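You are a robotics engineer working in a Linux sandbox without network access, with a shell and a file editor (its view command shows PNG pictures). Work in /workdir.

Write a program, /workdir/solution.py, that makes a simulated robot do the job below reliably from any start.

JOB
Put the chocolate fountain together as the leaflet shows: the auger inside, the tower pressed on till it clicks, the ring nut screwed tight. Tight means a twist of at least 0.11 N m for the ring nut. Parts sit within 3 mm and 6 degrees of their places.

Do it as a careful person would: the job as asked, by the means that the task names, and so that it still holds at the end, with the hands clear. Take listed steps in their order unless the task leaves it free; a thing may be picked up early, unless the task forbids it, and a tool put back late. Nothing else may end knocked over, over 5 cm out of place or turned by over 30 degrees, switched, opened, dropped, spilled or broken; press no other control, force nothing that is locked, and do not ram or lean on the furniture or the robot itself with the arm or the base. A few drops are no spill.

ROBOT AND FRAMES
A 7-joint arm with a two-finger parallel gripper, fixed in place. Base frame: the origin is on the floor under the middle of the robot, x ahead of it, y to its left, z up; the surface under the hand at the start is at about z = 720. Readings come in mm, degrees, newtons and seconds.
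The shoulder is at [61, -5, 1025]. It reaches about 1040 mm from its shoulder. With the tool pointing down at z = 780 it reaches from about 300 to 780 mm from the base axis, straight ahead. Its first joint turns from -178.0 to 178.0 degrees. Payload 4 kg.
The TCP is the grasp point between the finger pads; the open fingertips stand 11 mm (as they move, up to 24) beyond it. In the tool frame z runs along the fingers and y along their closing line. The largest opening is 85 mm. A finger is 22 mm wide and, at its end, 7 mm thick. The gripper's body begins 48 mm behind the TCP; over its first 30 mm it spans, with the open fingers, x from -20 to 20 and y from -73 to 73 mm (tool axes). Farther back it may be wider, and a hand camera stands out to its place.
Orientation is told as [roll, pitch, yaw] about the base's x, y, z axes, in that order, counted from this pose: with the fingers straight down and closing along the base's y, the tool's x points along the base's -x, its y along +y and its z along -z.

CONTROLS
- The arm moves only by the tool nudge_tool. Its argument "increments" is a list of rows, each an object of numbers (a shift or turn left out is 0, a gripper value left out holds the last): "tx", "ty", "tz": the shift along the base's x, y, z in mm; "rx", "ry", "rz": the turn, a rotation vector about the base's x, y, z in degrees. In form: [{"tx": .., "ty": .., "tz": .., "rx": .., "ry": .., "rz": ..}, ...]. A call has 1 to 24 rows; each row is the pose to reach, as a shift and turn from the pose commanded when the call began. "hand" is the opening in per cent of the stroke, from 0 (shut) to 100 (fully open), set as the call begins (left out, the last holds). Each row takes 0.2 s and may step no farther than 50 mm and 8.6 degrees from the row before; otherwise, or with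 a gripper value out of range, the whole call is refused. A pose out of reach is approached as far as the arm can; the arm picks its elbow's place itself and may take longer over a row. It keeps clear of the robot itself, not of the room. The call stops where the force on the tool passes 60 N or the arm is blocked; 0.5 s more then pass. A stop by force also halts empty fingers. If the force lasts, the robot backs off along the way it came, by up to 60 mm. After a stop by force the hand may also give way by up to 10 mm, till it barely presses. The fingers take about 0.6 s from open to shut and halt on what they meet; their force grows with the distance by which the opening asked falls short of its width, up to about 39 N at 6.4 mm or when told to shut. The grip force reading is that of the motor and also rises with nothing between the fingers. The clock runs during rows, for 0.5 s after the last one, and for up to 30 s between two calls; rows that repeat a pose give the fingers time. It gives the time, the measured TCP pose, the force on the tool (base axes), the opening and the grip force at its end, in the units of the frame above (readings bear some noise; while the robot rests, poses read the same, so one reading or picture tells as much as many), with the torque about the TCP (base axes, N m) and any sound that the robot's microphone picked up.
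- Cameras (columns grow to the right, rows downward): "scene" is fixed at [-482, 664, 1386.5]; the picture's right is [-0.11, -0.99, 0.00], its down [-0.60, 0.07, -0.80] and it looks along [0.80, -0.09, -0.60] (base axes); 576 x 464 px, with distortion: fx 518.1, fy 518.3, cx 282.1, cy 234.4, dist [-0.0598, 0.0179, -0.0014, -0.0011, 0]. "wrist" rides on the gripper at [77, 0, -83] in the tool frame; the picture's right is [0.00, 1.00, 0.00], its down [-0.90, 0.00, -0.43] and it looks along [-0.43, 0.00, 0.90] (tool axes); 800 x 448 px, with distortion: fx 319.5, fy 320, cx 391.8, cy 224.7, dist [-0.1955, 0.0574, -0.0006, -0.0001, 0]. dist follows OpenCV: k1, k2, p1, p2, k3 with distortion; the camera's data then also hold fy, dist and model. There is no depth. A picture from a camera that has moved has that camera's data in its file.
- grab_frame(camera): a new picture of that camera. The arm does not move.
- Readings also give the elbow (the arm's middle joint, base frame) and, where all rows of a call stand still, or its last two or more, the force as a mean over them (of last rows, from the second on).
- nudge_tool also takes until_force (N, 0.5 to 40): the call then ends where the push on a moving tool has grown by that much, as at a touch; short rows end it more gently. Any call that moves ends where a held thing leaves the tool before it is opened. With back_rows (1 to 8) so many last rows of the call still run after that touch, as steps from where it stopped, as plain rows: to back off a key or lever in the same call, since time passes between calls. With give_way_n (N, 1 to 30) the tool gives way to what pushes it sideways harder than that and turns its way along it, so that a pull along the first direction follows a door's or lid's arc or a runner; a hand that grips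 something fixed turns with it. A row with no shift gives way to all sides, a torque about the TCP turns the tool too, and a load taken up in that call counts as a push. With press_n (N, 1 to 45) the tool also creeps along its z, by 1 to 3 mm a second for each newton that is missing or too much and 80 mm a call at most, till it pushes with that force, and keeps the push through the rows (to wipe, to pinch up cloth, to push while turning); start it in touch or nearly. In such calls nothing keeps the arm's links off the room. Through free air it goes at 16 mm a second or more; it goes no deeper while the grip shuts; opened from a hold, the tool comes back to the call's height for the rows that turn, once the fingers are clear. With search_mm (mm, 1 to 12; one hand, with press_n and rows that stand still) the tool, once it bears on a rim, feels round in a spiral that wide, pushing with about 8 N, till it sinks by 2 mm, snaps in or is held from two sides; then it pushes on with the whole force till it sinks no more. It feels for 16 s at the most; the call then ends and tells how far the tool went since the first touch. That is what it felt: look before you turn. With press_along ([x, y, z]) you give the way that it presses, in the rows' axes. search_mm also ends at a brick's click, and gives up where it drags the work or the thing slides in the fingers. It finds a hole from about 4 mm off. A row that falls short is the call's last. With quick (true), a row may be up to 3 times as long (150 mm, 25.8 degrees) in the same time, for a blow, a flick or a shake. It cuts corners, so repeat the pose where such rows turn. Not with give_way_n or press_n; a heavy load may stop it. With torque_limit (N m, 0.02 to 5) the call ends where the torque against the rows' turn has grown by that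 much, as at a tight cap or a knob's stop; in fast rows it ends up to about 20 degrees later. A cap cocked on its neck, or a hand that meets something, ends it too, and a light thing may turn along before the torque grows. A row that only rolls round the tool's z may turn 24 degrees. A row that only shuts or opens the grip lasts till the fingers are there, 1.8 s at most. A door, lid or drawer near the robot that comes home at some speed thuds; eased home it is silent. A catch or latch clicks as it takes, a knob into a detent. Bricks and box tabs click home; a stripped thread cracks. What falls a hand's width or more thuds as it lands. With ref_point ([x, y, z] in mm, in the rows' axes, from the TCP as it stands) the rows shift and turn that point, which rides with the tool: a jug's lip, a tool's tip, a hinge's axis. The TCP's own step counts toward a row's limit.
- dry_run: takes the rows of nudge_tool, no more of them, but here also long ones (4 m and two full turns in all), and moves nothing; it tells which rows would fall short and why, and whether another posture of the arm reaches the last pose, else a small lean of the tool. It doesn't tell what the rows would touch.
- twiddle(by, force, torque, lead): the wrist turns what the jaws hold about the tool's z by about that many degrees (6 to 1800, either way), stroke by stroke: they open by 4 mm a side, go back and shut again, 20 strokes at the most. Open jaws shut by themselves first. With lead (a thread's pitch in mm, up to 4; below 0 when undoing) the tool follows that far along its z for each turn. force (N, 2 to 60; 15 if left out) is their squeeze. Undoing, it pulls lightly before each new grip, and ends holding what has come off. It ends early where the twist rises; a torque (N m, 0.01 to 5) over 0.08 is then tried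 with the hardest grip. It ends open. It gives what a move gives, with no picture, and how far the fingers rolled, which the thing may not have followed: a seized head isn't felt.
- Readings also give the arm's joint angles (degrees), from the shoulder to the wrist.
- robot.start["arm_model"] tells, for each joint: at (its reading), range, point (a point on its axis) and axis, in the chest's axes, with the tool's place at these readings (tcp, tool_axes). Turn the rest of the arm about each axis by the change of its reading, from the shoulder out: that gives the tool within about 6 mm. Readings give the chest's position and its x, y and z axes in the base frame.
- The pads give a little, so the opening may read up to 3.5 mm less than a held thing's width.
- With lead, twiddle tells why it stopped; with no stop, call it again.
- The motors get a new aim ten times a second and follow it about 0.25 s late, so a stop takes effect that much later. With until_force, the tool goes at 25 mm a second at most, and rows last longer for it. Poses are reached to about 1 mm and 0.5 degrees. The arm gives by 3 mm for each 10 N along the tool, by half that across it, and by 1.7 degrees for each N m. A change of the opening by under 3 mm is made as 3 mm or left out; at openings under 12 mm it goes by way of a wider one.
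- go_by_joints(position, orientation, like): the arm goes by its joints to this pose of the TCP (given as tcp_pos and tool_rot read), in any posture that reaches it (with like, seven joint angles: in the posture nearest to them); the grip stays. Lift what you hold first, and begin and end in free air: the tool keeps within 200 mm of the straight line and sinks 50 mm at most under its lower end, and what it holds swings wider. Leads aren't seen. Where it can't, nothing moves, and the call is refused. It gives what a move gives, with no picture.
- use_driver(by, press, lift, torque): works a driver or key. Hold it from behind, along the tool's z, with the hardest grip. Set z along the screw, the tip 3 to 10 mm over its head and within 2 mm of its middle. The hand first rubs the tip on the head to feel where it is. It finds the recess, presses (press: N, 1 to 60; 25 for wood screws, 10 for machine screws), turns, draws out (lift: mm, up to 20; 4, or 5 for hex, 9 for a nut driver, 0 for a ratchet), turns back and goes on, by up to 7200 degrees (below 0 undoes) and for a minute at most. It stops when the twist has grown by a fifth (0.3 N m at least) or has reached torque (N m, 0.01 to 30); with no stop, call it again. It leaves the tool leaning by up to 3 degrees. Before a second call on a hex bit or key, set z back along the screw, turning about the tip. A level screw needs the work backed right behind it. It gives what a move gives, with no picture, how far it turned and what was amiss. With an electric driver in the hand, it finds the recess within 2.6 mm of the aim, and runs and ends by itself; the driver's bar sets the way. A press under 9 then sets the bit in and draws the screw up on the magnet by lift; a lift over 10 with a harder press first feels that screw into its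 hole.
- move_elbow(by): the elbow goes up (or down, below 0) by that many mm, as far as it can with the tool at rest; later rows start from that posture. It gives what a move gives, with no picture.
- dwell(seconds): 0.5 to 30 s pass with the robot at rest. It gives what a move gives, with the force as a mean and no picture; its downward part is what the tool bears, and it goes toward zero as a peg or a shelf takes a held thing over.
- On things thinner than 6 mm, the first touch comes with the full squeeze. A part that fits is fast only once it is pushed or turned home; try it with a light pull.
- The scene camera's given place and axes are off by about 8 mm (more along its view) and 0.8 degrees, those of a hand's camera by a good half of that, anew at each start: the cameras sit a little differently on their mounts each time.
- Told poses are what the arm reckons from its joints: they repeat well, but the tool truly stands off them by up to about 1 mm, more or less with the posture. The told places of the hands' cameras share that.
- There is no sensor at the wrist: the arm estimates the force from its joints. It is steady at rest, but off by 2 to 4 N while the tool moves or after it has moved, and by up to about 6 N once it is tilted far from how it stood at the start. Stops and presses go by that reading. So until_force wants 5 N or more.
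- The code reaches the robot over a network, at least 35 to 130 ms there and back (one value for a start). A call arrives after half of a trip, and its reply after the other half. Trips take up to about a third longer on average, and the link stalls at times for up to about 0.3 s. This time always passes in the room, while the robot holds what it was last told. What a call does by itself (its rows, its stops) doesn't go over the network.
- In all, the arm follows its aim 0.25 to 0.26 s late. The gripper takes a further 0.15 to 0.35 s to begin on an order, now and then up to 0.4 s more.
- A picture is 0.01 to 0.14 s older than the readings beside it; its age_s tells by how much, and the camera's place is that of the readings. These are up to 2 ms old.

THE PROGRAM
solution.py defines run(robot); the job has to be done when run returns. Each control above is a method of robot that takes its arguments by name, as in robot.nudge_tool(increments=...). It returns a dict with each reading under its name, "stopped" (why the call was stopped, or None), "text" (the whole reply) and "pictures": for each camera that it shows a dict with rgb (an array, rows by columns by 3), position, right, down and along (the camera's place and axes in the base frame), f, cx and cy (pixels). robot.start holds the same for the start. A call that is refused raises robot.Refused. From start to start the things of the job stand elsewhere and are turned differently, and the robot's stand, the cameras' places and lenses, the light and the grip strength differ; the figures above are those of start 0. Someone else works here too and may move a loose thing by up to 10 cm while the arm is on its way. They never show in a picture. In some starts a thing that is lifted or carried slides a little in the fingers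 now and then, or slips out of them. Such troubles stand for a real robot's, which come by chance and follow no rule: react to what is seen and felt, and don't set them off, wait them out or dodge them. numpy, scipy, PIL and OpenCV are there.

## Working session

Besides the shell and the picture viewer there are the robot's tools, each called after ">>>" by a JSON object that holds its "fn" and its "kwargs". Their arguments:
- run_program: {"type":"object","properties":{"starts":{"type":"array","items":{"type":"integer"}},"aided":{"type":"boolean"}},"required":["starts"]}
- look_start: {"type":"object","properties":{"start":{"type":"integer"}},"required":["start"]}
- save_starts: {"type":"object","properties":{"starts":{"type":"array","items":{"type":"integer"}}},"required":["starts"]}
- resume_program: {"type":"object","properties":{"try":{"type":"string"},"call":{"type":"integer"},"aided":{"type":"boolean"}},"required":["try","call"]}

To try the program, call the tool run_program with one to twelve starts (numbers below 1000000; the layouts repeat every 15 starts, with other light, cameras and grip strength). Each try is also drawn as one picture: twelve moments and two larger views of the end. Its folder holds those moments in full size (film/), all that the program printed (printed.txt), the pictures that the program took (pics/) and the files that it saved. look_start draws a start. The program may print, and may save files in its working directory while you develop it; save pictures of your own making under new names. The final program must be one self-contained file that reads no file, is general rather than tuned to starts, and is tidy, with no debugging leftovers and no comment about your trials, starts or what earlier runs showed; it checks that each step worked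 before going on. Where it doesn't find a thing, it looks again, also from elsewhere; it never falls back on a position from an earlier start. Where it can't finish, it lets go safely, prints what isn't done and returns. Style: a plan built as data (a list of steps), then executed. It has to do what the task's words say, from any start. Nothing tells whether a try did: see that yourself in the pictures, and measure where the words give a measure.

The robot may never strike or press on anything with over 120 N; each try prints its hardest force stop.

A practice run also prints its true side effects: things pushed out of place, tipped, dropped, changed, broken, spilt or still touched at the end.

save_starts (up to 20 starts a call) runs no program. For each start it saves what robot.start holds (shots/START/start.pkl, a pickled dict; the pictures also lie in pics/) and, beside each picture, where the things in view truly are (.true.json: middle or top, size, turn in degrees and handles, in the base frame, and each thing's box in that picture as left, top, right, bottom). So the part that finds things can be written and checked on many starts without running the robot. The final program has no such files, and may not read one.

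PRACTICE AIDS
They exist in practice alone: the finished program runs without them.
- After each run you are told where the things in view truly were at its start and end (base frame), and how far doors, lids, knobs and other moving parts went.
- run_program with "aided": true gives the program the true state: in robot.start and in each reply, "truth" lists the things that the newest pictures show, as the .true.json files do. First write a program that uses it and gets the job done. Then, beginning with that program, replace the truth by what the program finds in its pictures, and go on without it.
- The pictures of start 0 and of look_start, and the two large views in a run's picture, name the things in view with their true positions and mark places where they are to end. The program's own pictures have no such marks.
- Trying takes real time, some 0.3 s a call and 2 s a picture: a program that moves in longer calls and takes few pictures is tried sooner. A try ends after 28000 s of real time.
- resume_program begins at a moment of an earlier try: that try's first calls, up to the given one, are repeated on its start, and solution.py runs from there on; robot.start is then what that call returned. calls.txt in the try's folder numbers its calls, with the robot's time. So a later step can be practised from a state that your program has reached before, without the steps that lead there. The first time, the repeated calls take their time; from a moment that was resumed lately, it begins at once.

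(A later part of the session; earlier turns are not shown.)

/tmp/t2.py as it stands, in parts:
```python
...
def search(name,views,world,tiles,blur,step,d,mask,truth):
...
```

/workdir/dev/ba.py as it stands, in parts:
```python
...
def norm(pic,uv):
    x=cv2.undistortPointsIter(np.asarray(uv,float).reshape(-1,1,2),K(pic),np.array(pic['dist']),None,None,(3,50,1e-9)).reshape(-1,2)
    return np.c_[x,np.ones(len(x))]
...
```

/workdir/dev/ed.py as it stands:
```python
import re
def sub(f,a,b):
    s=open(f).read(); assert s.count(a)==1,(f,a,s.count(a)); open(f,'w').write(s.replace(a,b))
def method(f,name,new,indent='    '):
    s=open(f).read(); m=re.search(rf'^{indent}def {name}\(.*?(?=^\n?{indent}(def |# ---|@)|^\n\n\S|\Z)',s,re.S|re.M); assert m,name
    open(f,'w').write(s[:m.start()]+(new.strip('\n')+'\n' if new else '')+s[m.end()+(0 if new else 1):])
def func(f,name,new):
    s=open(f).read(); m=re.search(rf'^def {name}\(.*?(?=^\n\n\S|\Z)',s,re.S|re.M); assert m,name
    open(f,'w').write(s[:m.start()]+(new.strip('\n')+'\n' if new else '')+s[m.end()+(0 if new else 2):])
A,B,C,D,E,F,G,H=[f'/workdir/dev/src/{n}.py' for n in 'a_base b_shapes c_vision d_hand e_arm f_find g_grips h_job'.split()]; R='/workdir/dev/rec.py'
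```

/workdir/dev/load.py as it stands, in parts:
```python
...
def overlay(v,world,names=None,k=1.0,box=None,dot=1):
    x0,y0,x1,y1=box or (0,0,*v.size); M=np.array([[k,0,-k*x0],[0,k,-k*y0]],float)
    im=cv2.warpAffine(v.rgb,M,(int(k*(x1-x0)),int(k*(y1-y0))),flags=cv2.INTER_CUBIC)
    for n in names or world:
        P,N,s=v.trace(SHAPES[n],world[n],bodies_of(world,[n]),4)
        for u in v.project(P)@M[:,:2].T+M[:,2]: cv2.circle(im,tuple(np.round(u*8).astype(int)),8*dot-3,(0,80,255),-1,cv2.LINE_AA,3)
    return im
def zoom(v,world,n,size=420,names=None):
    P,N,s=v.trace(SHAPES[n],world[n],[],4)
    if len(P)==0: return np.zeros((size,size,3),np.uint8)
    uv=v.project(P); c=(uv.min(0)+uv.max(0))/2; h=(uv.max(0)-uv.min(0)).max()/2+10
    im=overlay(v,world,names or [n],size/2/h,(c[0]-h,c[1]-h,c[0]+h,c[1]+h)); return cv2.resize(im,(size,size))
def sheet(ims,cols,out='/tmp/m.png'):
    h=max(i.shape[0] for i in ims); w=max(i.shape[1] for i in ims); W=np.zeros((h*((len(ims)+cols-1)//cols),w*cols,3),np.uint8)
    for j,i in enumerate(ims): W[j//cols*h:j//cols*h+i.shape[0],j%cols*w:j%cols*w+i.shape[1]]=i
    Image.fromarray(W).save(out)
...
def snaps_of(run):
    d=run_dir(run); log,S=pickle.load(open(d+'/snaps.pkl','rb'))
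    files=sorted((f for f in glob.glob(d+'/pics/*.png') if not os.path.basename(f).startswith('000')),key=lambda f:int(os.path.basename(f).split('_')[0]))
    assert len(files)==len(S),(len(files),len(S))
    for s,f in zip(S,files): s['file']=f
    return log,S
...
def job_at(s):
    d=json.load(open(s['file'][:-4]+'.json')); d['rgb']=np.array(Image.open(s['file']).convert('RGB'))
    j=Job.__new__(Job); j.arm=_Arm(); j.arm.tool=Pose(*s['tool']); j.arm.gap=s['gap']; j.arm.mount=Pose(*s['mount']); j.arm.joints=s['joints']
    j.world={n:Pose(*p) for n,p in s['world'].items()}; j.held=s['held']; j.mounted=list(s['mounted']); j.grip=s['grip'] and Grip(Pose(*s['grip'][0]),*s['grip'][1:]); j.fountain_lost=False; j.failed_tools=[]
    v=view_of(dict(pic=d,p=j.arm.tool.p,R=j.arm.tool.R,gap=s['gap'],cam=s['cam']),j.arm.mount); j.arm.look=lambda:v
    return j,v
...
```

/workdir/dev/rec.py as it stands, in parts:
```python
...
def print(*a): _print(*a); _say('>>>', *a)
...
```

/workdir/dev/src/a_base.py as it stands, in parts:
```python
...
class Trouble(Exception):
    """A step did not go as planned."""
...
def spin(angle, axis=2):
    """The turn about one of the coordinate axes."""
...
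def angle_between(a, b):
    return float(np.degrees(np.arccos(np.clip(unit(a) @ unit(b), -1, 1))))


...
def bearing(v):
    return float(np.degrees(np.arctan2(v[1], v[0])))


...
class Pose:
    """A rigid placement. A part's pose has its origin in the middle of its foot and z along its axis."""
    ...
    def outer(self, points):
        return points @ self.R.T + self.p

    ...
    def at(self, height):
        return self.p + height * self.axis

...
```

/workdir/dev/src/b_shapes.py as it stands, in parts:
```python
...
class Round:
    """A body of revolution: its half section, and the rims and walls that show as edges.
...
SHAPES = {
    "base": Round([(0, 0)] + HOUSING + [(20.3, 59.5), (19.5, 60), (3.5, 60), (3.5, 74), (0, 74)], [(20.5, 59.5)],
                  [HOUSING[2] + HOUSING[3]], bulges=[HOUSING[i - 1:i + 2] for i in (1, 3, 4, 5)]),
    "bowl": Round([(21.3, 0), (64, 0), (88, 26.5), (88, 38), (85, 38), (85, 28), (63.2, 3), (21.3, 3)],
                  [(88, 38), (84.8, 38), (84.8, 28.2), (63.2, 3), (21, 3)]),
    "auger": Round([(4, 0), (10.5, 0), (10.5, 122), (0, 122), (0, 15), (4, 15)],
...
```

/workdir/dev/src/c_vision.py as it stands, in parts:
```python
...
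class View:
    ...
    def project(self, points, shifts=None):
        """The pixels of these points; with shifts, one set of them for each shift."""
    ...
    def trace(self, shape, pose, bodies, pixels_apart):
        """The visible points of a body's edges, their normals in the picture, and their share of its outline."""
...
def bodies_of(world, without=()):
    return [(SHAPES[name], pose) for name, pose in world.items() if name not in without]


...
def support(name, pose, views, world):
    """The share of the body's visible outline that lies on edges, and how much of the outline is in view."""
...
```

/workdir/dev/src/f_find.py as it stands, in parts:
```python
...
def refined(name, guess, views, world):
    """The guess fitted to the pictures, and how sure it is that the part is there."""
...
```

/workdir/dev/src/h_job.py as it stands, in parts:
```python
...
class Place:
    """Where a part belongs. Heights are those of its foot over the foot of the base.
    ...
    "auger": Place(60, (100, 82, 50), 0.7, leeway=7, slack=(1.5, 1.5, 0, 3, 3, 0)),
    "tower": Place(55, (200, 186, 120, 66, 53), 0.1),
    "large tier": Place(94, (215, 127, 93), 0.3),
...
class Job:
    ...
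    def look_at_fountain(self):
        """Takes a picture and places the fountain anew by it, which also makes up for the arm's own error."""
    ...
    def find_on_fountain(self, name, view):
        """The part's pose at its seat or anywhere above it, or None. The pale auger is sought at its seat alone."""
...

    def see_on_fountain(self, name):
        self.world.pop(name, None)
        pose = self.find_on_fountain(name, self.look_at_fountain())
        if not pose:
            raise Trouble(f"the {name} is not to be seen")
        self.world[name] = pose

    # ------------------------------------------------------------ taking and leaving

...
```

>>> {"fn": "run_program", "kwargs": {"starts": [65,66,67,68,69,70], "aided": true}}

```text
start 65: the program ran to its end; ended at 570 s after 294 calls; force stops 0; side effects: none; picture: runs/052_start65/film.png
truly, at the start (base frame, mm): crown middle [436.0, 473.0, 731.0], turned -171.0 degrees; fountain bowl middle [621.0, 379.0, 745.0], turned -13.0 degrees; auger middle [620.0, 20.0, 787.0], turned -90.0 degrees; large tier middle [408.0, -83.0, 739.0], turned -85.0 degrees; medium tier middle [445.0, 290.0, 739.0], turned -90.0 degrees; small tier middle [436.0, 97.0, 739.0], turned -21.0 degrees; fountain tower middle [556.0, -118.0, 748.0], turned 9.0 degrees; ring nut middle [590.0, -30.0, 737.0], turned 169.0 degrees; fountain base middle [575.0, 170.0, 763.0], turned -90.0 degrees; chocolate fountain kit board middle [530.0, 170.0, 730.0], turned -90.0 degrees
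truly, at the end (base frame, mm): crown middle [436.0, 473.0, 731.0], turned -171.0 degrees; fountain bowl middle [575.0, 170.0, 797.0], turned -57.0 degrees; auger middle [575.0, 170.0, 847.0], turned -71.0 degrees; large tier middle [408.0, -83.0, 739.0], turned -85.0 degrees; medium tier middle [445.0, 290.0, 739.0], turned -90.0 degrees; small tier middle [436.0, 97.0, 739.0], turned -21.0 degrees; fountain tower middle [575.0, 170.0, 854.0], turned -66.0 degrees; ring nut middle [590.0, -30.0, 737.0], turned 169.0 degrees; fountain base middle [575.0, 170.0, 763.0], turned -90.0 degrees; chocolate fountain kit board middle [530.0, 170.0, 730.0], turned -90.0 degrees
put the bowl on the base: the bowl has left the fingers
stand the auger on the shaft: the auger has left the fingers
press the tower on over the auger: the tower has left the fingers
press the tower on over the auger: the fountain is not where it was
The fountain is put together.

start 66: the program ran to its end; ended at 656 s after 262 calls; force stops 0; side effects: none; picture: runs/052_start66/film.png
truly, at the start (base frame, mm): crown middle [17.0, 585.0, 731.0], turned 138.0 degrees; fountain bowl middle [177.0, 636.0, 745.0], turned -45.0 degrees; auger middle [460.0, 417.0, 787.0], turned -45.0 degrees; large tier middle [397.0, 282.0, 739.0], turned -175.0 degrees; medium tier middle [145.0, 484.0, 739.0], turned -45.0 degrees; small tier middle [212.0, 356.0, 739.0], turned -114.0 degrees; fountain tower middle [607.0, 214.0, 742.0], turned -142.0 degrees; ring nut middle [623.0, 331.0, 735.0], turned 146.0 degrees; fountain base middle [322.0, 491.0, 763.0], turned -45.0 degrees; chocolate fountain kit board middle [290.0, 460.0, 730.0], turned -45.0 degrees
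truly, at the end (base frame, mm): crown middle [17.0, 585.0, 731.0], turned 138.0 degrees; fountain bowl middle [322.0, 492.0, 797.0], turned -79.0 degrees; auger middle [381.0, 499.0, 817.0], turned -68.0 degrees; large tier middle [397.0, 282.0, 739.0], turned -175.0 degrees; medium tier middle [145.0, 484.0, 739.0], turned -45.0 degrees; small tier middle [212.0, 356.0, 739.0], turned -114.0 degrees; fountain tower middle [607.0, 214.0, 742.0], turned -142.0 degrees; ring nut middle [623.0, 331.0, 735.0], turned 146.0 degrees
put the bowl on the base: the bowl has left the fingers
stand the auger on the shaft: the auger has left the fingers
stand the auger on the shaft: the auger is not to be seen
Traceback (most recent call last):
  File "solution.py", line 1890, in run
    try: _run(_R)
         ~~~~^^^^
  File "solution.py", line 1822, in run
    if not carry_out(job, step):
           ~~~~~~~~~^^^^^^^^^^^
  File "solution.py", line 1810, in carry_out
    step.action(job, *step.arguments)
    ~~~~~~~~~~~^^^^^^^^^^^^^^^^^^^^^^
  File "solution.py", line 1571, in mount
    self.fetch(name)
    ~~~~~~~~~~^^^^^^
  File "solution.py", line 1552, in fetch
    self.take_stock()
    ~~~~~~~~~~~~~~~^^
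  File "solution.py", line 1285, in take_stock
    self.find_missing()
    ~~~~~~~~~~~~~~~~~^^
  File "solution.py", line 1926, in _find
    if _lost[0] > 1 and s.mounted: raise _Stop('lost ' + need)
                                   ^^^^^^^^^^^^^^^^^^^^^^^^^^^
<run_path>._Stop: lost auger

start 67: the program ran to its end; ended at 266 s after 144 calls; force stops 0; side effects: none; picture: runs/052_start67/film.png
truly, at the start (base frame, mm): crown middle [59.0, 618.0, 729.0], turned 78.0 degrees; fountain bowl middle [283.0, 672.0, 745.0], turned -45.0 degrees; auger middle [566.0, 453.0, 787.0], turned -45.0 degrees; large tier middle [554.0, 284.0, 739.0], turned -133.0 degrees; medium tier middle [251.0, 520.0, 739.0], turned -45.0 degrees; small tier middle [391.0, 353.0, 739.0], turned -35.0 degrees; fountain tower middle [656.0, 504.0, 742.0], turned 47.0 degrees; ring nut middle [313.0, 405.0, 737.0], turned -53.0 degrees
truly, at the end (base frame, mm): crown middle [59.0, 618.0, 729.0], turned 78.0 degrees; fountain bowl middle [428.0, 527.0, 797.0], turned -69.0 degrees; auger middle [466.0, 513.0, 842.0], turned -28.0 degrees; large tier middle [554.0, 284.0, 739.0], turned -133.0 degrees; medium tier middle [251.0, 520.0, 739.0], turned -45.0 degrees; small tier middle [391.0, 353.0, 739.0], turned -35.0 degrees; fountain tower middle [656.0, 504.0, 742.0], turned 47.0 degrees; ring nut middle [313.0, 405.0, 737.0], turned -53.0 degrees; fountain base middle [428.0, 527.0, 763.0], turned -45.0 degrees; chocolate fountain kit board middle [396.0, 495.0, 730.0], turned -45.0 degrees; chocolate fountain leaflet middle [652.0, 704.0, 853.0], turned -43.0 degrees
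put the bowl on the base: the bowl has left the fingers
stand the auger on the shaft: the auger has left the fingers
stand the auger on the shaft: the hand can't get at the auger
stand the auger on the shaft: the hand can't get at the auger
stand the auger on the shaft: the hand can't get at the auger
stand the auger on the shaft: the hand can't get at the auger
stand the auger on the shaft: the hand can't get at the auger
stand the auger on the shaft: the hand can't get at the auger
Not done: stand the auger on the shaft; press the tower on over the auger; make sure that the tower has clicked.

start 68: the program ran to its end; ended at 1084 s after 472 calls; force stops 0; side effects: none; picture: runs/052_start68/film.png
truly, at the start (base frame, mm): crown middle [372.0, 481.0, 729.0], turned -162.0 degrees; fountain bowl middle [616.0, 360.0, 745.0], turned -174.0 degrees; auger middle [620.0, 20.0, 787.0], turned -90.0 degrees; large tier middle [463.0, -101.0, 739.0], turned -177.0 degrees; medium tier middle [445.0, 290.0, 739.0], turned -90.0 degrees; small tier middle [402.0, 127.0, 739.0], turned 48.0 degrees; fountain tower middle [596.0, -62.0, 747.0], turned -56.0 degrees; ring nut middle [691.0, 12.0, 735.0], turned 159.0 degrees; fountain base middle [575.0, 170.0, 763.0], turned -90.0 degrees; chocolate fountain kit board middle [530.0, 170.0, 730.0], turned -90.0 degrees
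truly, at the end (base frame, mm): crown middle [372.0, 481.0, 729.0], turned -162.0 degrees; fountain bowl middle [575.0, 170.0, 797.0], turned -149.0 degrees; large tier middle [461.0, -102.0, 739.0], turned -177.0 degrees; medium tier middle [445.0, 290.0, 739.0], turned -90.0 degrees; small tier middle [402.0, 127.0, 739.0], turned 48.0 degrees; fountain tower middle [575.0, 170.0, 854.0], turned -36.0 degrees
put the bowl on the base: the bowl has left the fingers
stand the auger on the shaft: the auger has left the fingers
press the tower on over the auger: the tower has left the fingers
press the tower on over the auger: the tower has left the fingers
press the tower on over the auger: the tower has left the fingers
press the tower on over the auger: the fountain is not where it was
Traceback (most recent call last):
  File "solution.py", line 1890, in run
    try: _run(_R)
         ~~~~^^^^
  File "solution.py", line 1822, in run
    if not carry_out(job, step):
           ~~~~~~~~~^^^^^^^^^^^
  File "solution.py", line 1810, in carry_out
    step.action(job, *step.arguments)
    ~~~~~~~~~~~^^^^^^^^^^^^^^^^^^^^^^
  File "solution.py", line 1571, in mount
    self.fetch(name)
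    ~~~~~~~~~~^^^^^^
  File "solution.py", line 1552, in fetch
    self.take_stock()
    ~~~~~~~~~~~~~~~^^
  File "solution.py", line 1285, in take_stock
    self.find_missing()
    ~~~~~~~~~~~~~~~~~^^
  File "solution.py", line 1926, in _find
    if _lost[0] > 1 and s.mounted: raise _Stop('lost ' + need)
                                   ^^^^^^^^^^^^^^^^^^^^^^^^^^^
<run_path>._Stop: lost tower

start 69: the program ran to its end; ended at 633 s after 273 calls; force stops 0; side effects: none; picture: runs/052_start69/film.png
truly, at the start (base frame, mm): crown middle [86.0, 605.0, 731.0], turned 155.0 degrees; fountain bowl middle [247.0, 636.0, 745.0], turned -45.0 degrees; auger middle [530.0, 417.0, 787.0], turned -45.0 degrees; large tier middle [474.0, 204.0, 739.0], turned 12.0 degrees; medium tier middle [216.0, 484.0, 739.0], turned -45.0 degrees; small tier middle [371.0, 322.0, 739.0], turned -45.0 degrees; fountain tower middle [630.0, 376.0, 748.0], turned -54.0 degrees; ring nut middle [239.0, 375.0, 737.0], turned -68.0 degrees; fountain base middle [392.0, 491.0, 763.0], turned -45.0 degrees; chocolate fountain kit board middle [361.0, 460.0, 730.0], turned -45.0 degrees
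truly, at the end (base frame, mm): crown middle [86.0, 605.0, 731.0], turned 155.0 degrees; fountain bowl middle [392.0, 492.0, 797.0], turned -58.0 degrees; auger middle [451.0, 478.0, 817.0], turned -50.0 degrees; large tier middle [474.0, 204.0, 739.0], turned 12.0 degrees; medium tier middle [216.0, 484.0, 739.0], turned -45.0 degrees; small tier middle [371.0, 322.0, 739.0], turned -45.0 degrees; fountain tower middle [628.0, 375.0, 748.0], turned -112.0 degrees; ring nut middle [239.0, 375.0, 737.0], turned -68.0 degrees; fountain base middle [392.0, 491.0, 763.0], turned -45.0 degrees; chocolate fountain kit board middle [361.0, 460.0, 730.0], turned -45.0 degrees
put the bowl on the base: the bowl has left the fingers
put the bowl on the base: the fountain is not where it was
stand the auger on the shaft: the auger has left the fingers
stand the auger on the shaft: the hand can't get at the auger
stand the auger on the shaft: the hand can't get at the auger
stand the auger on the shaft: the hand can't get at the auger
stand the auger on the shaft: the hand can't get at the auger
stand the auger on the shaft: the hand can't get at the auger
stand the auger on the shaft: the hand can't get at the auger
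Not done: stand the auger on the shaft; press the tower on over the auger; make sure that the tower has clicked.

start 70: the program ran to its end; ended at 888 s after 410 calls; force stops 0; side effects: none; picture: runs/052_start70/film.png
truly, at the start (base frame, mm): crown middle [453.0, 503.0, 731.0], turned -62.0 degrees; fountain bowl middle [625.0, 425.0, 745.0], turned -90.0 degrees; auger middle [670.0, 70.0, 787.0], turned -90.0 degrees; large tier middle [479.0, -91.0, 738.0], turned -137.0 degrees; medium tier middle [495.0, 340.0, 739.0], turned -90.0 degrees; small tier middle [444.0, 150.0, 739.0], turned 121.0 degrees; fountain tower middle [676.0, 16.0, 748.0], turned 8.0 degrees; ring nut middle [744.0, 197.0, 734.0], turned -96.0 degrees; fountain base middle [625.0, 220.0, 763.0], turned -90.0 degrees; chocolate fountain kit board middle [580.0, 220.0, 730.0], turned -90.0 degrees
truly, at the end (base frame, mm): crown middle [453.0, 503.0, 731.0], turned -62.0 degrees; fountain bowl middle [625.0, 221.0, 797.0], turned -129.0 degrees; large tier middle [478.0, -91.0, 738.0], turned -137.0 degrees; medium tier middle [495.0, 340.0, 739.0], turned -90.0 degrees; small tier middle [444.0, 150.0, 739.0], turned 121.0 degrees; fountain tower middle [625.0, 220.0, 855.0], turned -148.0 degrees; ring nut middle [561.0, 81.0, 737.0], turned 114.0 degrees
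put the bowl on the base: the bowl has left the fingers
stand the auger on the shaft: the auger has left the fingers
press the tower on over the auger: the tower has left the fingers
press the tower on over the auger: the fountain is not where it was
press the tower on over the auger: the fountain is not where it was
Traceback (most recent call last):
  File "solution.py", line 1890, in run
    try: _run(_R)
         ~~~~^^^^
  File "solution.py", line 1822, in run
    if not carry_out(job, step):
           ~~~~~~~~~^^^^^^^^^^^
  File "solution.py", line 1810, in carry_out
    step.action(job, *step.arguments)
    ~~~~~~~~~~~^^^^^^^^^^^^^^^^^^^^^^
  File "solution.py", line 1571, in mount
    self.fetch(name)
    ~~~~~~~~~~^^^^^^
  File "solution.py", line 1552, in fetch
    self.take_stock()
    ~~~~~~~~~~~~~~~^^
  File "solution.py", line 1285, in take_stock
    self.find_missing()
    ~~~~~~~~~~~~~~~~~^^
  File "solution.py", line 1926, in _find
    if _lost[0] > 1 and s.mounted: raise _Stop('lost ' + need)
                                   ^^^^^^^^^^^^^^^^^^^^^^^^^^^
<run_path>._Stop: lost tower
```

```bash
cd /workdir; export OMP_NUM_THREADS=1 OPENBLAS_NUM_THREADS=1; cat > /tmp/t.py <<'EOF'
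import glob,pickle,re,os,numpy as np
ntake={}
for d in sorted(glob.glob('/workdir/runs/*')):
    f=d+'/log.txt'
    if not os.path.exists(f): continue
    L=open(f).read().split('\n')
    for i,l in enumerate(L):
        m=re.search(r'TAKE ([a-z ]+) cost',l)
        if m: ntake[m.group(1)]=ntake.get(m.group(1),0)+1; take=l
        if 'has left the fingers' in l and not any('DROP' in x for x in L[max(0,i-3):i]):
            t0=int(re.search(r' (\d+)s\]',take).group(1)); c0=int(re.search(r'\[(\d+)',take).group(1))
            print(os.path.basename(d),re.search(r'the ([a-z ]+) has left',l.split(':')[-1]).group(1),'|',L[i-1][:140].replace('heard','').replace('nudge_tool',''))
print(ntake)
EOF
python3 /tmp/t.py
```

```text
015_start16 crown | [384 p65 602s]   None | stopped in row 6: the held thing left the tool [439.4, 477.0, 784.8] [-1.9, 0.0, -1.0] 31.4 
027_start34 crown | [321 p53 535s] go_by_joints  None | the held thing left the tool [534.3, 473.6, 810.0] [-0.5, -0.5, -2.7] 22.0 
042_start45 large tier | [182 p30 315s] go_by_joints  None | the held thing left the tool [299.5, 609.0, 1112.3] [-1.2, -1.3, -0.3] 27.4 
042_start51 tower | [136 p26 223s] go_by_joints  None | the held thing left the tool [515.0, 290.4, 853.3] [-0.9, -0.8, 0.8] 4.3 
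044_start54 small tier | [275 p42 426s] go_by_joints  thud | the held thing left the tool [385.6, 360.6, 986.8] [-0.8, 1.7, -0.6] 0.0 
044_start57 large tier | [206 p37 375s] go_by_joints  None | the held thing left the tool [575.2, -38.1, 930.4] [-0.7, 0.7, 6.8] 6.0 
044_start57 large tier | [235 p43 423s] go_by_joints  thud | the held thing left the tool [576.7, -32.2, 947.2] [0.4, 2.0, 3.9] 23.2 
044_start58 auger | [93 p21 177s] go_by_joints  thud | the held thing left the tool [526.8, 482.8, 961.5] [-4.4, 1.7, -1.0] 0.0 
044_start58 small tier | [479 p80 733s] go_by_joints  thud | the held thing left the tool [512.1, 295.2, 898.2] [-0.6, -1.6, -0.6] 4.4 
047_start45 large tier | [168 p30 300s] go_by_joints  None | the held thing left the tool [448.1, 393.0, 837.4] [0.4, 1.8, 0.5] 28.9 
047_start57 large tier | [214 p36 389s]   None | stopped in row 6: the held thing left the tool [565.8, -36.0, 801.1] [-0.5, 0.8, 0.6] 39.5 
047_start57 small tier | [324 p55 571s] go_by_joints  None | the held thing left the tool [522.9, 165.1, 801.8] [1.9, 1.9, 0.1] 0.0 
048_start56 medium tier | [311 p54 614s]   None | stopped in row 6: the held thing left the tool [129.5, 565.2, 801.7] [0.3, -1.7, -3.4] 0.0 
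048_start56 medium tier | [359 p60 708s] go_by_joints  thud | the held thing left the tool [175.5, 588.4, 1056.3] [0.1, -1.8, -2.7] 0.0 
048_start61 large tier | [230 p43 403s]   None | stopped in row 6: the held thing left the tool [549.0, -18.1, 801.1] [-0.7, 1.3, -2.5] 39.6 
049_start63 large tier | [295 p51 538s] go_by_joints  None | the held thing left the tool [426.5, 507.3, 823.3] [-0.3, -2.0, 0.6] 22.9 
049_start63 large tier | [319 p56 583s]   None | stopped in row 6: the held thing left the tool [414.4, 496.0, 811.0] [0.8, -0.6, 1.6] 40.0 
052_start68 tower | [194 p40 380s] go_by_joints  None | the held thing left the tool [594.2, -61.7, 831.0] [1.7, -0.5, -1.4] 16.8 
052_start68 tower | [273 p55 527s]   grip [-0.   0.  -0.1] 0.1deg sup 0.74 at [  0.4  -0.8 120.8] tilt 0.4 ERR [-0.2 -1.1  1.5] tilt 0/1
{'bowl': 60, 'auger': 57, 'ring nut': 31, 'tower': 57, 'large tier': 56, 'medium tier': 56, 'small tier': 34, 'crown': 35}
```

```bash
cd /workdir; for s in 66 67 68 69 70; do echo == $s; grep -E "DROP|SEARCHED|TRUTH|>>>|TAKE|PUT" runs/052_start$s/log.txt | grep -v "TRUTH {}" | cut -c1-150 | awk '!/can.t get/ || !n++' | head -24 | grep -v bowl; done
```

```text
== 66
[92 p20 178s] TRUTH {'auger': ([460.0, 417.0, 787.0], 0)}
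[92 p20 178s] TAKE auger cost 0 lean 0 open 37 [46. 47.  0. 73. -0. 61.  4.]
[104 p22 198s] DROP auger [  4.6  -1.4 100.9]
[106 p22 202s] >>> stand the auger on the shaft: the auger has left the fingers
[174 p42 421s] SEARCHED {'auger': False}
[174 p42 421s] TRUTH {'auger': ([381.0, 499.0, 817.0], 70)}
[178 p43 431s] >>> stand the auger on the shaft: the auger is not to be seen
[262 p63 656s] SEARCHED {'auger': False}
[262 p63 656s] TRUTH {'auger': ([381.0, 499.0, 817.0], 70)}
[262 p63 656s] >>> Traceback (most recent call last):
== 67
[88 p20 167s] TRUTH {'auger': ([566.0, 453.0, 787.0], 0)}
[88 p20 167s] TAKE auger cost 0 lean 0 open 37 [42. 62.  0. 40.  0. 78. -2.]
[100 p22 187s] DROP auger [ 39.2 -14.4 105.3]
[102 p22 191s] >>> stand the auger on the shaft: the auger has left the fingers
[122 p28 231s] SEARCHED {'auger': ([659.0, 458.0, 734.0], 85)}
[122 p28 231s] TRUTH {'auger': ([466.0, 513.0, 842.0], 0)}
[122 p28 231s] >>> stand the auger on the shaft: the hand can't get at the auger
[126 p29 240s] TRUTH {'auger': ([466.0, 513.0, 842.0], 0)}
[130 p30 246s] TRUTH {'auger': ([466.0, 513.0, 842.0], 0)}
[134 p31 252s] TRUTH {'auger': ([466.0, 513.0, 842.0], 0)}
[138 p32 257s] TRUTH {'auger': ([466.0, 513.0, 842.0], 0)}
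[142 p33 262s] TRUTH {'auger': ([466.0, 513.0, 842.0], 0)}
[144 p33 266s] >>> Not done: stand the auger on the shaft; press the tower on over the auger; make sure that the tower has clicked.
== 68
[115 p26 272s] TRUTH {'auger': ([620.0, 20.0, 787.0], 0)}
[115 p26 272s] TAKE auger cost 0 lean 0 open 37 [ 2. 44.  0. 78.  0. 58. -2.]
[126 p28 290s] DROP auger [  45.5 -151.5   50.2]
[128 p28 295s] >>> stand the auger on the shaft: the auger has left the fingers
[141 p32 309s] SEARCHED {'auger': ([620.0, 19.0, 788.0], 0)}
[141 p32 309s] TRUTH {'auger': ([620.0, 20.0, 787.0], 0)}
[141 p32 309s] TAKE auger cost 0 lean 0 open 37 [ 2. 44.  0. 78. -0. 58. -2.]
[180 p38 358s] TRUTH {'tower': ([596.0, -62.0, 747.0], 94)}
[180 p38 358s] TAKE tower cost 55 lean 37 open 64.3 [ 3. 75.  0. 39. 18. 99. 10.]
[194 p40 380s] >>> press the tower on over the auger: the tower has left the fingers
[207 p44 396s] SEARCHED {'tower': ([594.0, -57.0, 750.0], 95)}
[207 p44 396s] TRUTH {'tower': ([594.0, -57.0, 748.0], 94)}
[207 p44 396s] TAKE tower cost 58 lean 27 open 60.4 [ 6. 63.  0. 61. 20. 74. 16.]
[219 p46 434s] DROP tower [ -39.5 -268.3  103.7]
[221 p46 438s] >>> press the tower on over the auger: the tower has left the fingers
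[234 p50 455s] SEARCHED {'tower': ([605.0, -56.0, 750.0], 94)}
== 69
[156 p38 374s] TRUTH {'auger': ([530.0, 417.0, 787.0], 0)}
[156 p38 374s] TAKE auger cost 0 lean 0 open 37 [42. 53.  0. 58.  0. 68. -2.]
[173 p40 398s] DROP auger [  4.2  -1.2 101.1]
[175 p40 402s] >>> stand the auger on the shaft: the auger has left the fingers
[251 p58 586s] SEARCHED {'auger': ([-90.0, 1242.0, 731.0], 85)}
[251 p58 586s] TRUTH {'auger': ([451.0, 478.0, 817.0], 70)}
[251 p58 586s] >>> stand the auger on the shaft: the hand can't get at the auger
[255 p59 611s] TRUTH {'auger': ([451.0, 478.0, 817.0], 70)}
[259 p60 616s] TRUTH {'auger': ([451.0, 478.0, 817.0], 70)}
[263 p61 621s] TRUTH {'auger': ([451.0, 478.0, 817.0], 70)}
[267 p62 625s] TRUTH {'auger': ([451.0, 478.0, 817.0], 70)}
[271 p63 630s] TRUTH {'auger': ([451.0, 478.0, 817.0], 70)}
[273 p63 633s] >>> Not done: stand the auger on the shaft; press the tower on over the auger; make sure that the tower has clicked.
== 70
[27 p7 53s] TAKE ring nut cost 3 lean 3 open 56 [ 17.  74.   0.  29.   3.  76. 152.]
[39 p9 111s] PUT DOWN ring nut [561.3  81.7 758.9]
[114 p24 226s] TRUTH {'auger': ([670.0, 70.0, 787.0], 0)}
[114 p24 226s] TAKE auger cost 0 lean 0 open 37 [ 7. 51.  0. 63.  0. 66.  3.]
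[125 p26 245s] DROP auger [  46.4 -151.5   63.2]
[127 p26 249s] >>> stand the auger on the shaft: the auger has left the fingers
[140 p30 265s] SEARCHED {'auger': ([670.0, 70.0, 788.0], 0)}
[140 p30 265s] TRUTH {'auger': ([670.0, 70.0, 787.0], 0)}
[140 p30 265s] TAKE auger cost 0 lean 0 open 37 [ 7. 51.  0. 63.  0. 66.  3.]
[181 p36 318s] TRUTH {'tower': ([676.0, 14.0, 748.0], 94)}
[181 p36 318s] TAKE tower cost 22 lean 21 open 64.3 [ 7. 74.  0. 33. 10. 91. -1.]
[193 p38 340s] DROP tower [ -35.4 -218.6  166.5]
[195 p38 345s] >>> press the tower on over the auger: the tower has left the fingers
[208 p42 360s] SEARCHED {'tower': ([663.0, 2.0, 749.0], 94)}
[208 p42 360s] TRUTH {'tower': ([663.0, 1.0, 748.0], 94)}
[208 p42 360s] TAKE tower cost 52 lean 17 open 60.4 [ 6. 71.  0. 40. 11. 83.  2.]
```

```bash
cd /workdir; sed -n '/p50 455s/,$p' runs/052_start68/log.txt | cut -c1-170 | head -22; echo; sed -n '/p42 360s/,$p' runs/052_start70/log.txt | cut -c1-170 | head -32; echo; grep -B8 -A6 "not where" runs/052_start65/log.txt | cut -c1-170;  grep -B6 -A4 "not where" runs/052_start69/log.txt | cut -c1-170
```

```text
[234 p50 455s] SEARCHED {'tower': ([605.0, -56.0, 750.0], 94)}
[234 p50 455s] TRUTH {'tower': ([606.0, -56.0, 748.0], 94)}
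[234 p50 455s] TAKE tower cost 39 lean 36 open 60.4 [ 8. 74.  0. 40. 22. 94. 19.]
[238 p51 481s]   close look 0.80 [ 1.1  0.8 -0.6] 0.4deg ERR [0.2 0.8 1.5] tilt 94/94
[249 p52 494s]   grip [0.5 0.1 0.8] 0.4deg sup 0.80 at [ -29.7 -265.1   61.4] tilt 93.8 ERR [0.8 0.8 1. ] tilt 94/94
[249 p52 494s]   gap 42.0
[257 p53 510s]   grip [ 0.8 -0.2  0.4] 0.2deg sup 0.78 at [  0.6   1.9 201.1] tilt 0.3 ERR [-0.8 -1.8  1. ] tilt 0/0
[263 p53 516s]   lower [ -0.2  -0.3 200.7] -> [  0.2  -0.1 185.8] F [-0.9 -4.3 -0.4]
[265 p54 517s]   grip [ 0.2 -0.1  0. ] 0.0deg sup 0.77 at [  0.3   0.1 186.5] tilt 0.3 ERR [-0.6 -1.1  1.2] tilt 0/1
[271 p54 526s]   lower [  0.2  -0.1 185.5] -> [  0.1  -0.7 120.4] F [-0.7 -4.2 -1. ]
[273 p55 527s]   grip [-0.   0.  -0.1] 0.1deg sup 0.74 at [  0.4  -0.8 120.8] tilt 0.4 ERR [-0.2 -1.1  1.5] tilt 0/1
[280 p55 535s] >>> press the tower on over the auger: the tower has left the fingers
[343 p73 774s] SEARCHED {'tower': False}
[343 p73 774s] TRUTH {'tower': ([575.0, 170.0, 855.0], 0)}
[347 p74 786s]   SEAT tower ('[-0.1  0.   3.5] 0.5deg', '0.68') ERR [-1.7 -0.1  3.6] tilt 1/0 ERR [-1.  -0.   1.1] tilt 0/0
[347 p74 786s] TAKE tower cost 11 lean 68 open 64.3 [  47.   66.    0.   69.   56.   92. -142.]
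[353 p75 798s]   close look 0.58 [0.5 1.3 0. ] 0.9deg ERR [-1.2  2.4  3.6] tilt 1/0
[359 p76 811s]   grip [-1.6  0.5  1.3] 0.5deg sup 0.76 at [  0.1  -0.2 198.3] tilt 0.5 ERR [-1.3  1.4  1.4] tilt 1/0
[359 p76 811s]   gap 42.8
[362 p77 814s]   grip [ 0.1 -0.1 -0.1] 0.0deg sup 0.76 at [ -0.2   0.4 200. ] tilt 0.0 ERR [-1.3  1.4  1. ] tilt 0/1
[368 p77 820s]   lower [ -0.1   0.3 200.6] -> [ -0.3  -0.4 185.9] F [ 1.4  2.3 -1.9]
[370 p78 821s]   grip [-0.2 -0.  -0.1] 0.0deg sup 0.77 at [  0.5   0.2 185.2] tilt 0.0 ERR [-1.5  1.1  1.3] tilt 0/1

[208 p42 360s] SEARCHED {'tower': ([663.0, 2.0, 749.0], 94)}
[208 p42 360s] TRUTH {'tower': ([663.0, 1.0, 748.0], 94)}
[208 p42 360s] TAKE tower cost 52 lean 17 open 60.4 [ 6. 71.  0. 40. 11. 83.  2.]
[212 p43 384s]   close look 0.80 [0.4 0.5 0.2] 0.2deg ERR [0.3 1.3 1.6] tilt 94/94
[218 p44 393s]   grip [ 0.9 -0.2  0.1] 0.2deg sup 0.79 at [ -31.7 -232.6   62.6] tilt 93.9 ERR [1.2 1.2 2. ] tilt 94/94
[218 p44 393s]   gap 38.8
[226 p45 416s]   grip [-0.7  0.3  1.9] 0.2deg sup 0.73 at [  1.7   0.2 199.2] tilt 0.2 ERR [0.1 0.3 0.5] tilt 0/0
[229 p45 419s]   lower [  0.1   0.2 200.4] -> [  0.4   0.2 186.3] F [-0.3 -5.8  1.2]
[231 p46 420s]   grip [-0.1 -0.   0. ] 0.0deg sup 0.75 at [  0.6   0.2 185.9] tilt 0.3 ERR [0.6 0.9 1.3] tilt 0/0
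[235 p46 427s]   lower [  0.6   0.2 185.9] -> [  0.3   0.6 120.2] F [-0.4 -4.9  1.9]
[237 p47 428s]   grip [ 0.2 -0.   0.2] 0.0deg sup 0.76 at [  0.4   0.5 120.4] tilt 0.2 ERR [0.6 0.2 0.7] tilt 0/0
[243 p47 435s]   lower [ -0.6  -0.5 120.2] -> [ 0.2 -0.1 65.6] F [-0.7 -5.2  2. ]
[245 p48 436s]   grip [ 0.  -0.1 -0.2] 0.1deg sup 0.75 at [-0.  -0.  66.1] tilt 0.1 ERR [0.4 0.7 0.4] tilt 0/0
[246 p48 439s] nudge_tool heard None | stopped in row 7: TOUCH [613.7, 220.7, 876.3] [0.9, -5.2, 2.7] 38.8 
[246 p48 439s]   lower [-0.  -0.  66.1] -> [ 0.6  0.2 57. ] F [ 0.9 -5.2  2.7]
[248 p48 443s] nudge_tool heard snap |  [614.7, 220.9, 874.0] [-0.6, -5.5, 17.7] 38.8 
[254 p49 451s] >>> press the tower on over the auger: the fountain is not where it was
[308 p65 620s] SEARCHED {'tower': False}
[308 p65 620s] TRUTH {'tower': ([625.0, 220.0, 854.0], 0)}
[312 p66 659s]   SEAT tower ('[ 0.4 -0.4  2.4] 0.4deg', '0.69') ERR [-0.  -0.2  2.9] tilt 0/0 ERR [0.1 0.3 0.5] tilt 0/0
[312 p66 659s] TAKE tower cost 8 lean 68 open 64.3 [ 39.  53.   0. 125. -40. -67.   2.]
[317 p67 670s]   close look 0.55 [-0.3  1.1  0. ] 0.4deg ERR [-0.8  0.8  2.9] tilt 1/0
[323 p68 684s]   grip [-1.2 -0.4  1.7] 0.1deg sup 0.72 at [  1.6   0.4 197.4] tilt 0.7 ERR [0.9 0.8 0.9] tilt 1/1
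[323 p68 684s]   gap 42.8
[326 p69 687s]   grip [-0.1  0.   0.1] 0.1deg sup 0.72 at [ -0.4  -0.2 199.4] tilt 0.2 ERR [1.  1.2 0.9] tilt 0/0
[327 p69 690s]   lower [ -0.4  -0.2 199.4] -> [  0.1   0.  185.9] F [  0.5  -4.7 -14.6]
[329 p70 690s]   grip [0.3 0.5 0. ] 0.0deg sup 0.72 at [  0.3  -0.5 186.2] tilt 0.2 ERR [0.6 0.9 0.7] tilt 0/0
[336 p70 699s]   lower [  0.   -0.4 185.8] -> [ -1.1  -0.2 119.7] F [  0.2  -3.5 -13.8]
[338 p71 700s]   grip [-0.1 -0.3 -0.1] 0.1deg sup 0.72 at [ -1.2  -0.7 119.8] tilt 0.1 ERR [0.5 1.2 0.4] tilt 0/0
[347 p71 710s]   lower [ -0.3  -0.3 119.5] -> [ 0.4 -0.  65.9] F [  1.5  -3.2 -13.9]
[349 p72 711s]   grip [-0.6  0.3  0.2] 0.1deg sup 0.73 at [ 0.7 -0.4 65.5] tilt 0.2 ERR [1.2 0.6 0.2] tilt 0/0
[352 p72 715s]   lower [ 0.1  0.1 65.9] -> [ 0.3 -0.1 55. ] F [ -0.4  -4.4 -11.3]

[210 p42 378s]   grip [ 0.1 -0.4  0.3] 0.0deg sup 0.80 at [ -0.6  -0.9 186.1] tilt 0.5 ERR [ 0.2 -1.4  0.6] tilt 1/1
[219 p42 389s]   lower [ -0.3  -0.3 186. ] -> [ -0.4  -0.2 119.5] F [ 2.9 -0.7 -0.4]
[221 p43 391s]   grip [-0.1  0.1 -0.4] 0.0deg sup 0.80 at [ -0.2  -0.5 119.9] tilt 0.2 ERR [ 0.2 -2.5  0.4] tilt 0/0
[230 p43 401s]   lower [ -0.6   0.3 120.3] -> [-0.4 -0.6 66.5] F [ 3.1 -1.8 -0.2]
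[232 p44 402s]   grip [0.3 0.1 0.3] 0.1deg sup 0.75 at [-0.8  0.4 67.3] tilt 0.2 ERR [ 0.7 -1.9  0.4] tilt 0/0
[238 p44 409s] nudge_tool heard None | stopped in row 7: TOUCH [577.3, 161.5, 851.1] [4.2, -2.7, 1.4] 45.1 
[238 p44 409s]   lower [-0.1  0.1 65.4] -> [ 0.2  0.2 57.4] F [ 4.2 -2.7  1.4]
[240 p44 413s] nudge_tool heard snap |  [576.7, 161.0, 846.3] [-1.4, -6.0, 16.8] 45.1 
[246 p45 421s] >>> press the tower on over the auger: the fountain is not where it was
[294 p59 570s] SEARCHED {'tower': ([575.0, 169.0, 855.0], 0)}
[294 p59 570s] TRUTH {'tower': ([575.0, 170.0, 854.0], 0)}
[294 p59 570s] >>> The fountain is put together.
[294 p59 570s] CPU 291 s
[90 p22 232s]   grip [-2.9 -1.7  0.7] 2.6deg sup 0.72 at [-80.3  92.1  59.9] tilt 23.8 ERR [-0.8  0.5  1.5] tilt 24/24
[90 p22 232s]   gap 5.1
[94 p23 237s]   grip [-0.   0.7  0.6] 0.2deg sup 0.70 at [ 0.4 -0.1 91.2] tilt 0.3 ERR [-0.8  0.4  0.8] tilt 0/0
[101 p23 244s]   lower [-0.4 -0.2 91.8] -> [-0.3  0.3 64. ] F [ 0.5  0.6 -0.4]
[103 p24 245s]   grip [ 0.3 -0.1 -0.2] 0.1deg sup 0.69 at [-0.4  0.8 63.8] tilt 0.2 ERR [-0.3  1.   0.5] tilt 0/0
[109 p24 251s]   lower [-0.2  0.3 65.6] -> [-0.   0.4 52.7] F [0.5 0.1 3.5]
[113 p25 257s] >>> put the bowl on the base: the fountain is not where it was
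[153 p37 341s] SEARCHED {'bowl': ([392.0, 493.0, 798.0], 0)}
[153 p37 341s] TRUTH {'bowl': ([392.0, 492.0, 797.0], 0)}
[156 p38 374s] TRUTH {'auger': ([530.0, 417.0, 787.0], 0)}
[156 p38 374s] TAKE auger cost 0 lean 0 open 37 [42. 53.  0. 58.  0. 68. -2.]
```

```bash
cd /workdir; export OMP_NUM_THREADS=1 OPENBLAS_NUM_THREADS=1; cat > /tmp/e.py <<'EOF'
exec(open('/workdir/dev/ed.py').read())
method(H,'see_on_fountain','''
    def see_on_fountain(self, name):
        pose = self.find_on_fountain(name, self.look_at_fountain())
        self.world.pop(name, None)
        if not pose:
            raise Trouble(f"the {name} is not to be seen")
        self.world[name] = pose
''')
sub(H,'"tower": Place(55, (200, 186, 120, 66, 53), 0.1),','"tower": Place(55, (200, 186, 120, 66, 53), 0.1, leeway=3.3),')
EOF
python3 /tmp/e.py; cat > /tmp/t.py <<'EOF'
exec(open('/workdir/dev/load.py').read())
ims=[]
for run,ks in (('052_start66',(23,32,33,34)),('052_start69',(41,50,51,52)),('052_start67',(23,26,27,28))):
    log,S=snaps_of(run)
    for k in ks:
        j,v=job_at(S[k]); c=v.project(j.world['base'].at(85)[None])[0]; h=130*320/np.linalg.norm(v.camera.p-j.world['base'].at(85))
        if k in(27,28): c=v.project(np.array([[659,458,734.]]))[0]
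        ims.append(cv2.resize(overlay(v,j.world,['pin'],330/2/h,(c[0]-h,c[1]-h,c[0]+h,c[1]+h)),(330,330)))
    print(S[ks[0]]['truth'].get('auger'))
sheet(ims,4)
EOF
python3 /tmp/t.py
```

```text
{'name': 'auger', 'centre': [381.0, 499.0, 817.0], 'size': [21.0, 21.0, 122.0], 'yaw': -68.0, 'tilt': 70, 'foot_top_z': [783.0, 852.0]}
{'name': 'auger', 'centre': [451.0, 478.0, 817.0], 'size': [21.0, 21.0, 122.0], 'yaw': -50.0, 'tilt': 70, 'foot_top_z': [784.0, 850.0]}
{'name': 'auger', 'centre': [466.0, 513.0, 842.0], 'size': [21.0, 21.0, 122.0], 'yaw': -28.0, 'tilt': 0, 'foot_top_z': [781.0, 903.0]}
```

View /tmp/m.png

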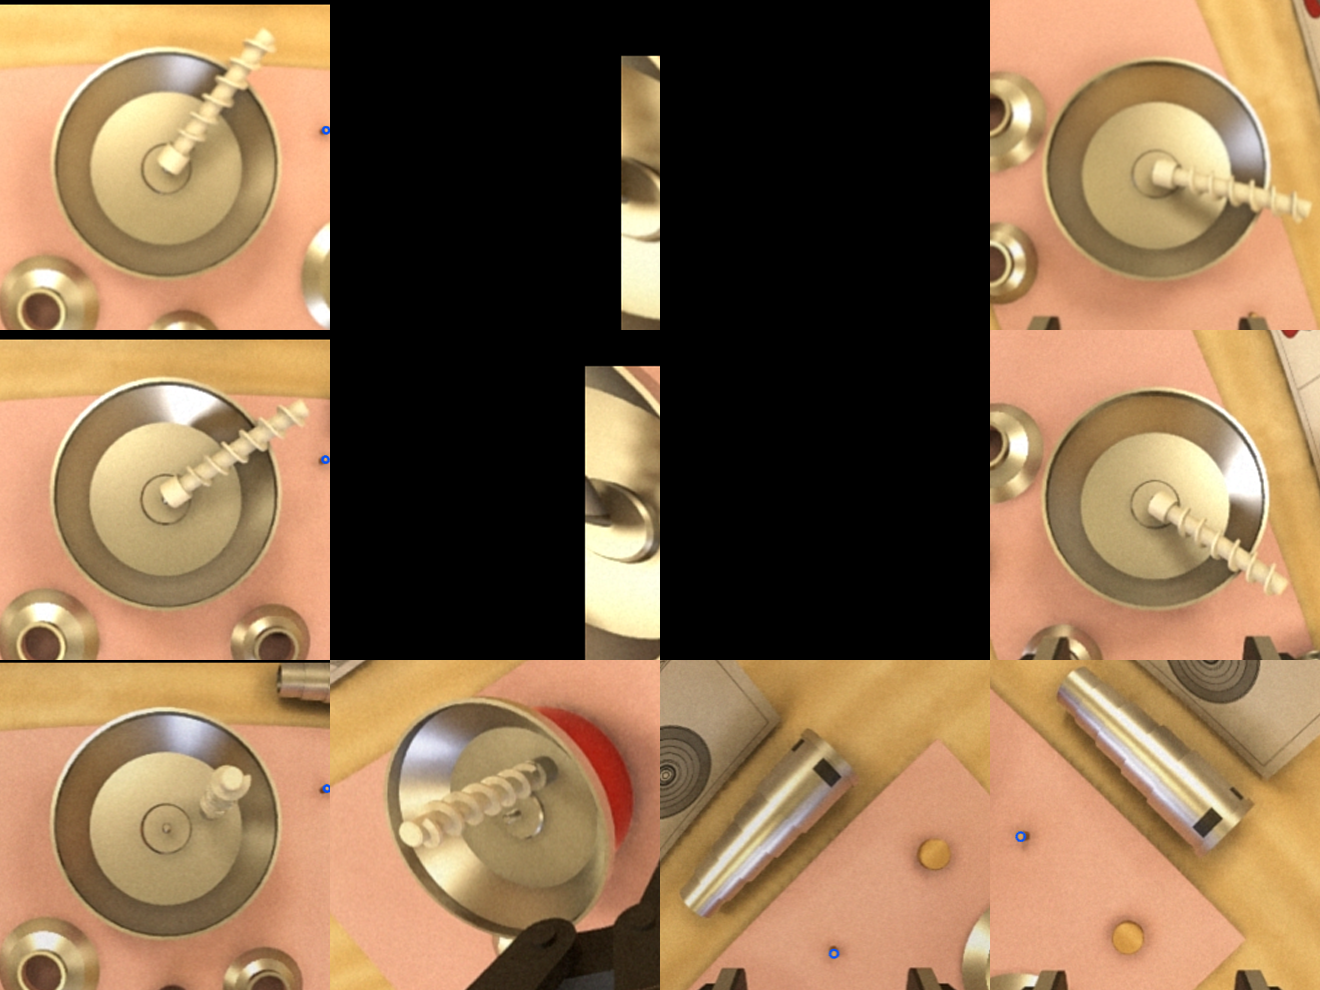

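```bash
cd /workdir; export OMP_NUM_THREADS=1 OPENBLAS_NUM_THREADS=1; cat > /tmp/t.py <<'EOF'
exec(open('/workdir/dev/load.py').read())
core=Round([(0,0),(10.5,0),(10.5,17),(6.2,17),(6.2,122),(0,122)],[(6.2,122),(10.5,17),(10.5,0)],[(10.5,0,10.5,17),(6.2,17,6.2,122)])
SHAPES['auger']=core
ims=[]
for run,ks in (('052_start66',range(23,43)),('052_start69',range(41,59))):
    log,S=snaps_of(run); JV=[job_at(S[k]) for k in ks]; j=JV[-1][0]; t=S[ks[0]]['truth']['auger']; c=np.array(t['centre']); b=j.world['base'].p
    ax=spin(bearing(c-b))@spin(70,1); p=Pose(c-61*ax[:,2],ax); w=dict(j.world); w['auger']=p
    views=[v for _,v in JV if v.trace(core,p,bodies_of(w,['auger']),4)[2]>0.6 and np.linalg.norm(v.camera.p-c)<450]
    p,s=refined('auger',p,views,j.world); w['auger']=p
    print(len(views),p.outer(core.middle)-c,p.tilt,s,[ (round(angle_between(p.axis,v.camera.p-c)),round(float(support('auger',p,[v],w)[0]),2)) for v in views])
    views.sort(key=lambda v:np.linalg.norm(v.camera.p-c))
    ims+=[zoom(v,w,'auger',440) for v in views[:3]]
sheet(ims,3)
EOF
python3 /tmp/t.py
```

```text
8 [-1.68  2.6   1.03] 69.97642795202931 0.39708838460323403 [(84, 0.41), (84, 0.42), (109, 0.48), (57, 0.4), (43, 0.37), (77, 0.34), (91, 0.41), (93, 0.35)]
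9 [-1.31  1.69  1.32] 69.82052790655815 0.4722519858085642 [(83, 0.5), (83, 0.5), (115, 0.58), (45, 0.45), (120, 0.51), (33, 0.4), (73, 0.42), (93, 0.5), (89, 0.42)]
```

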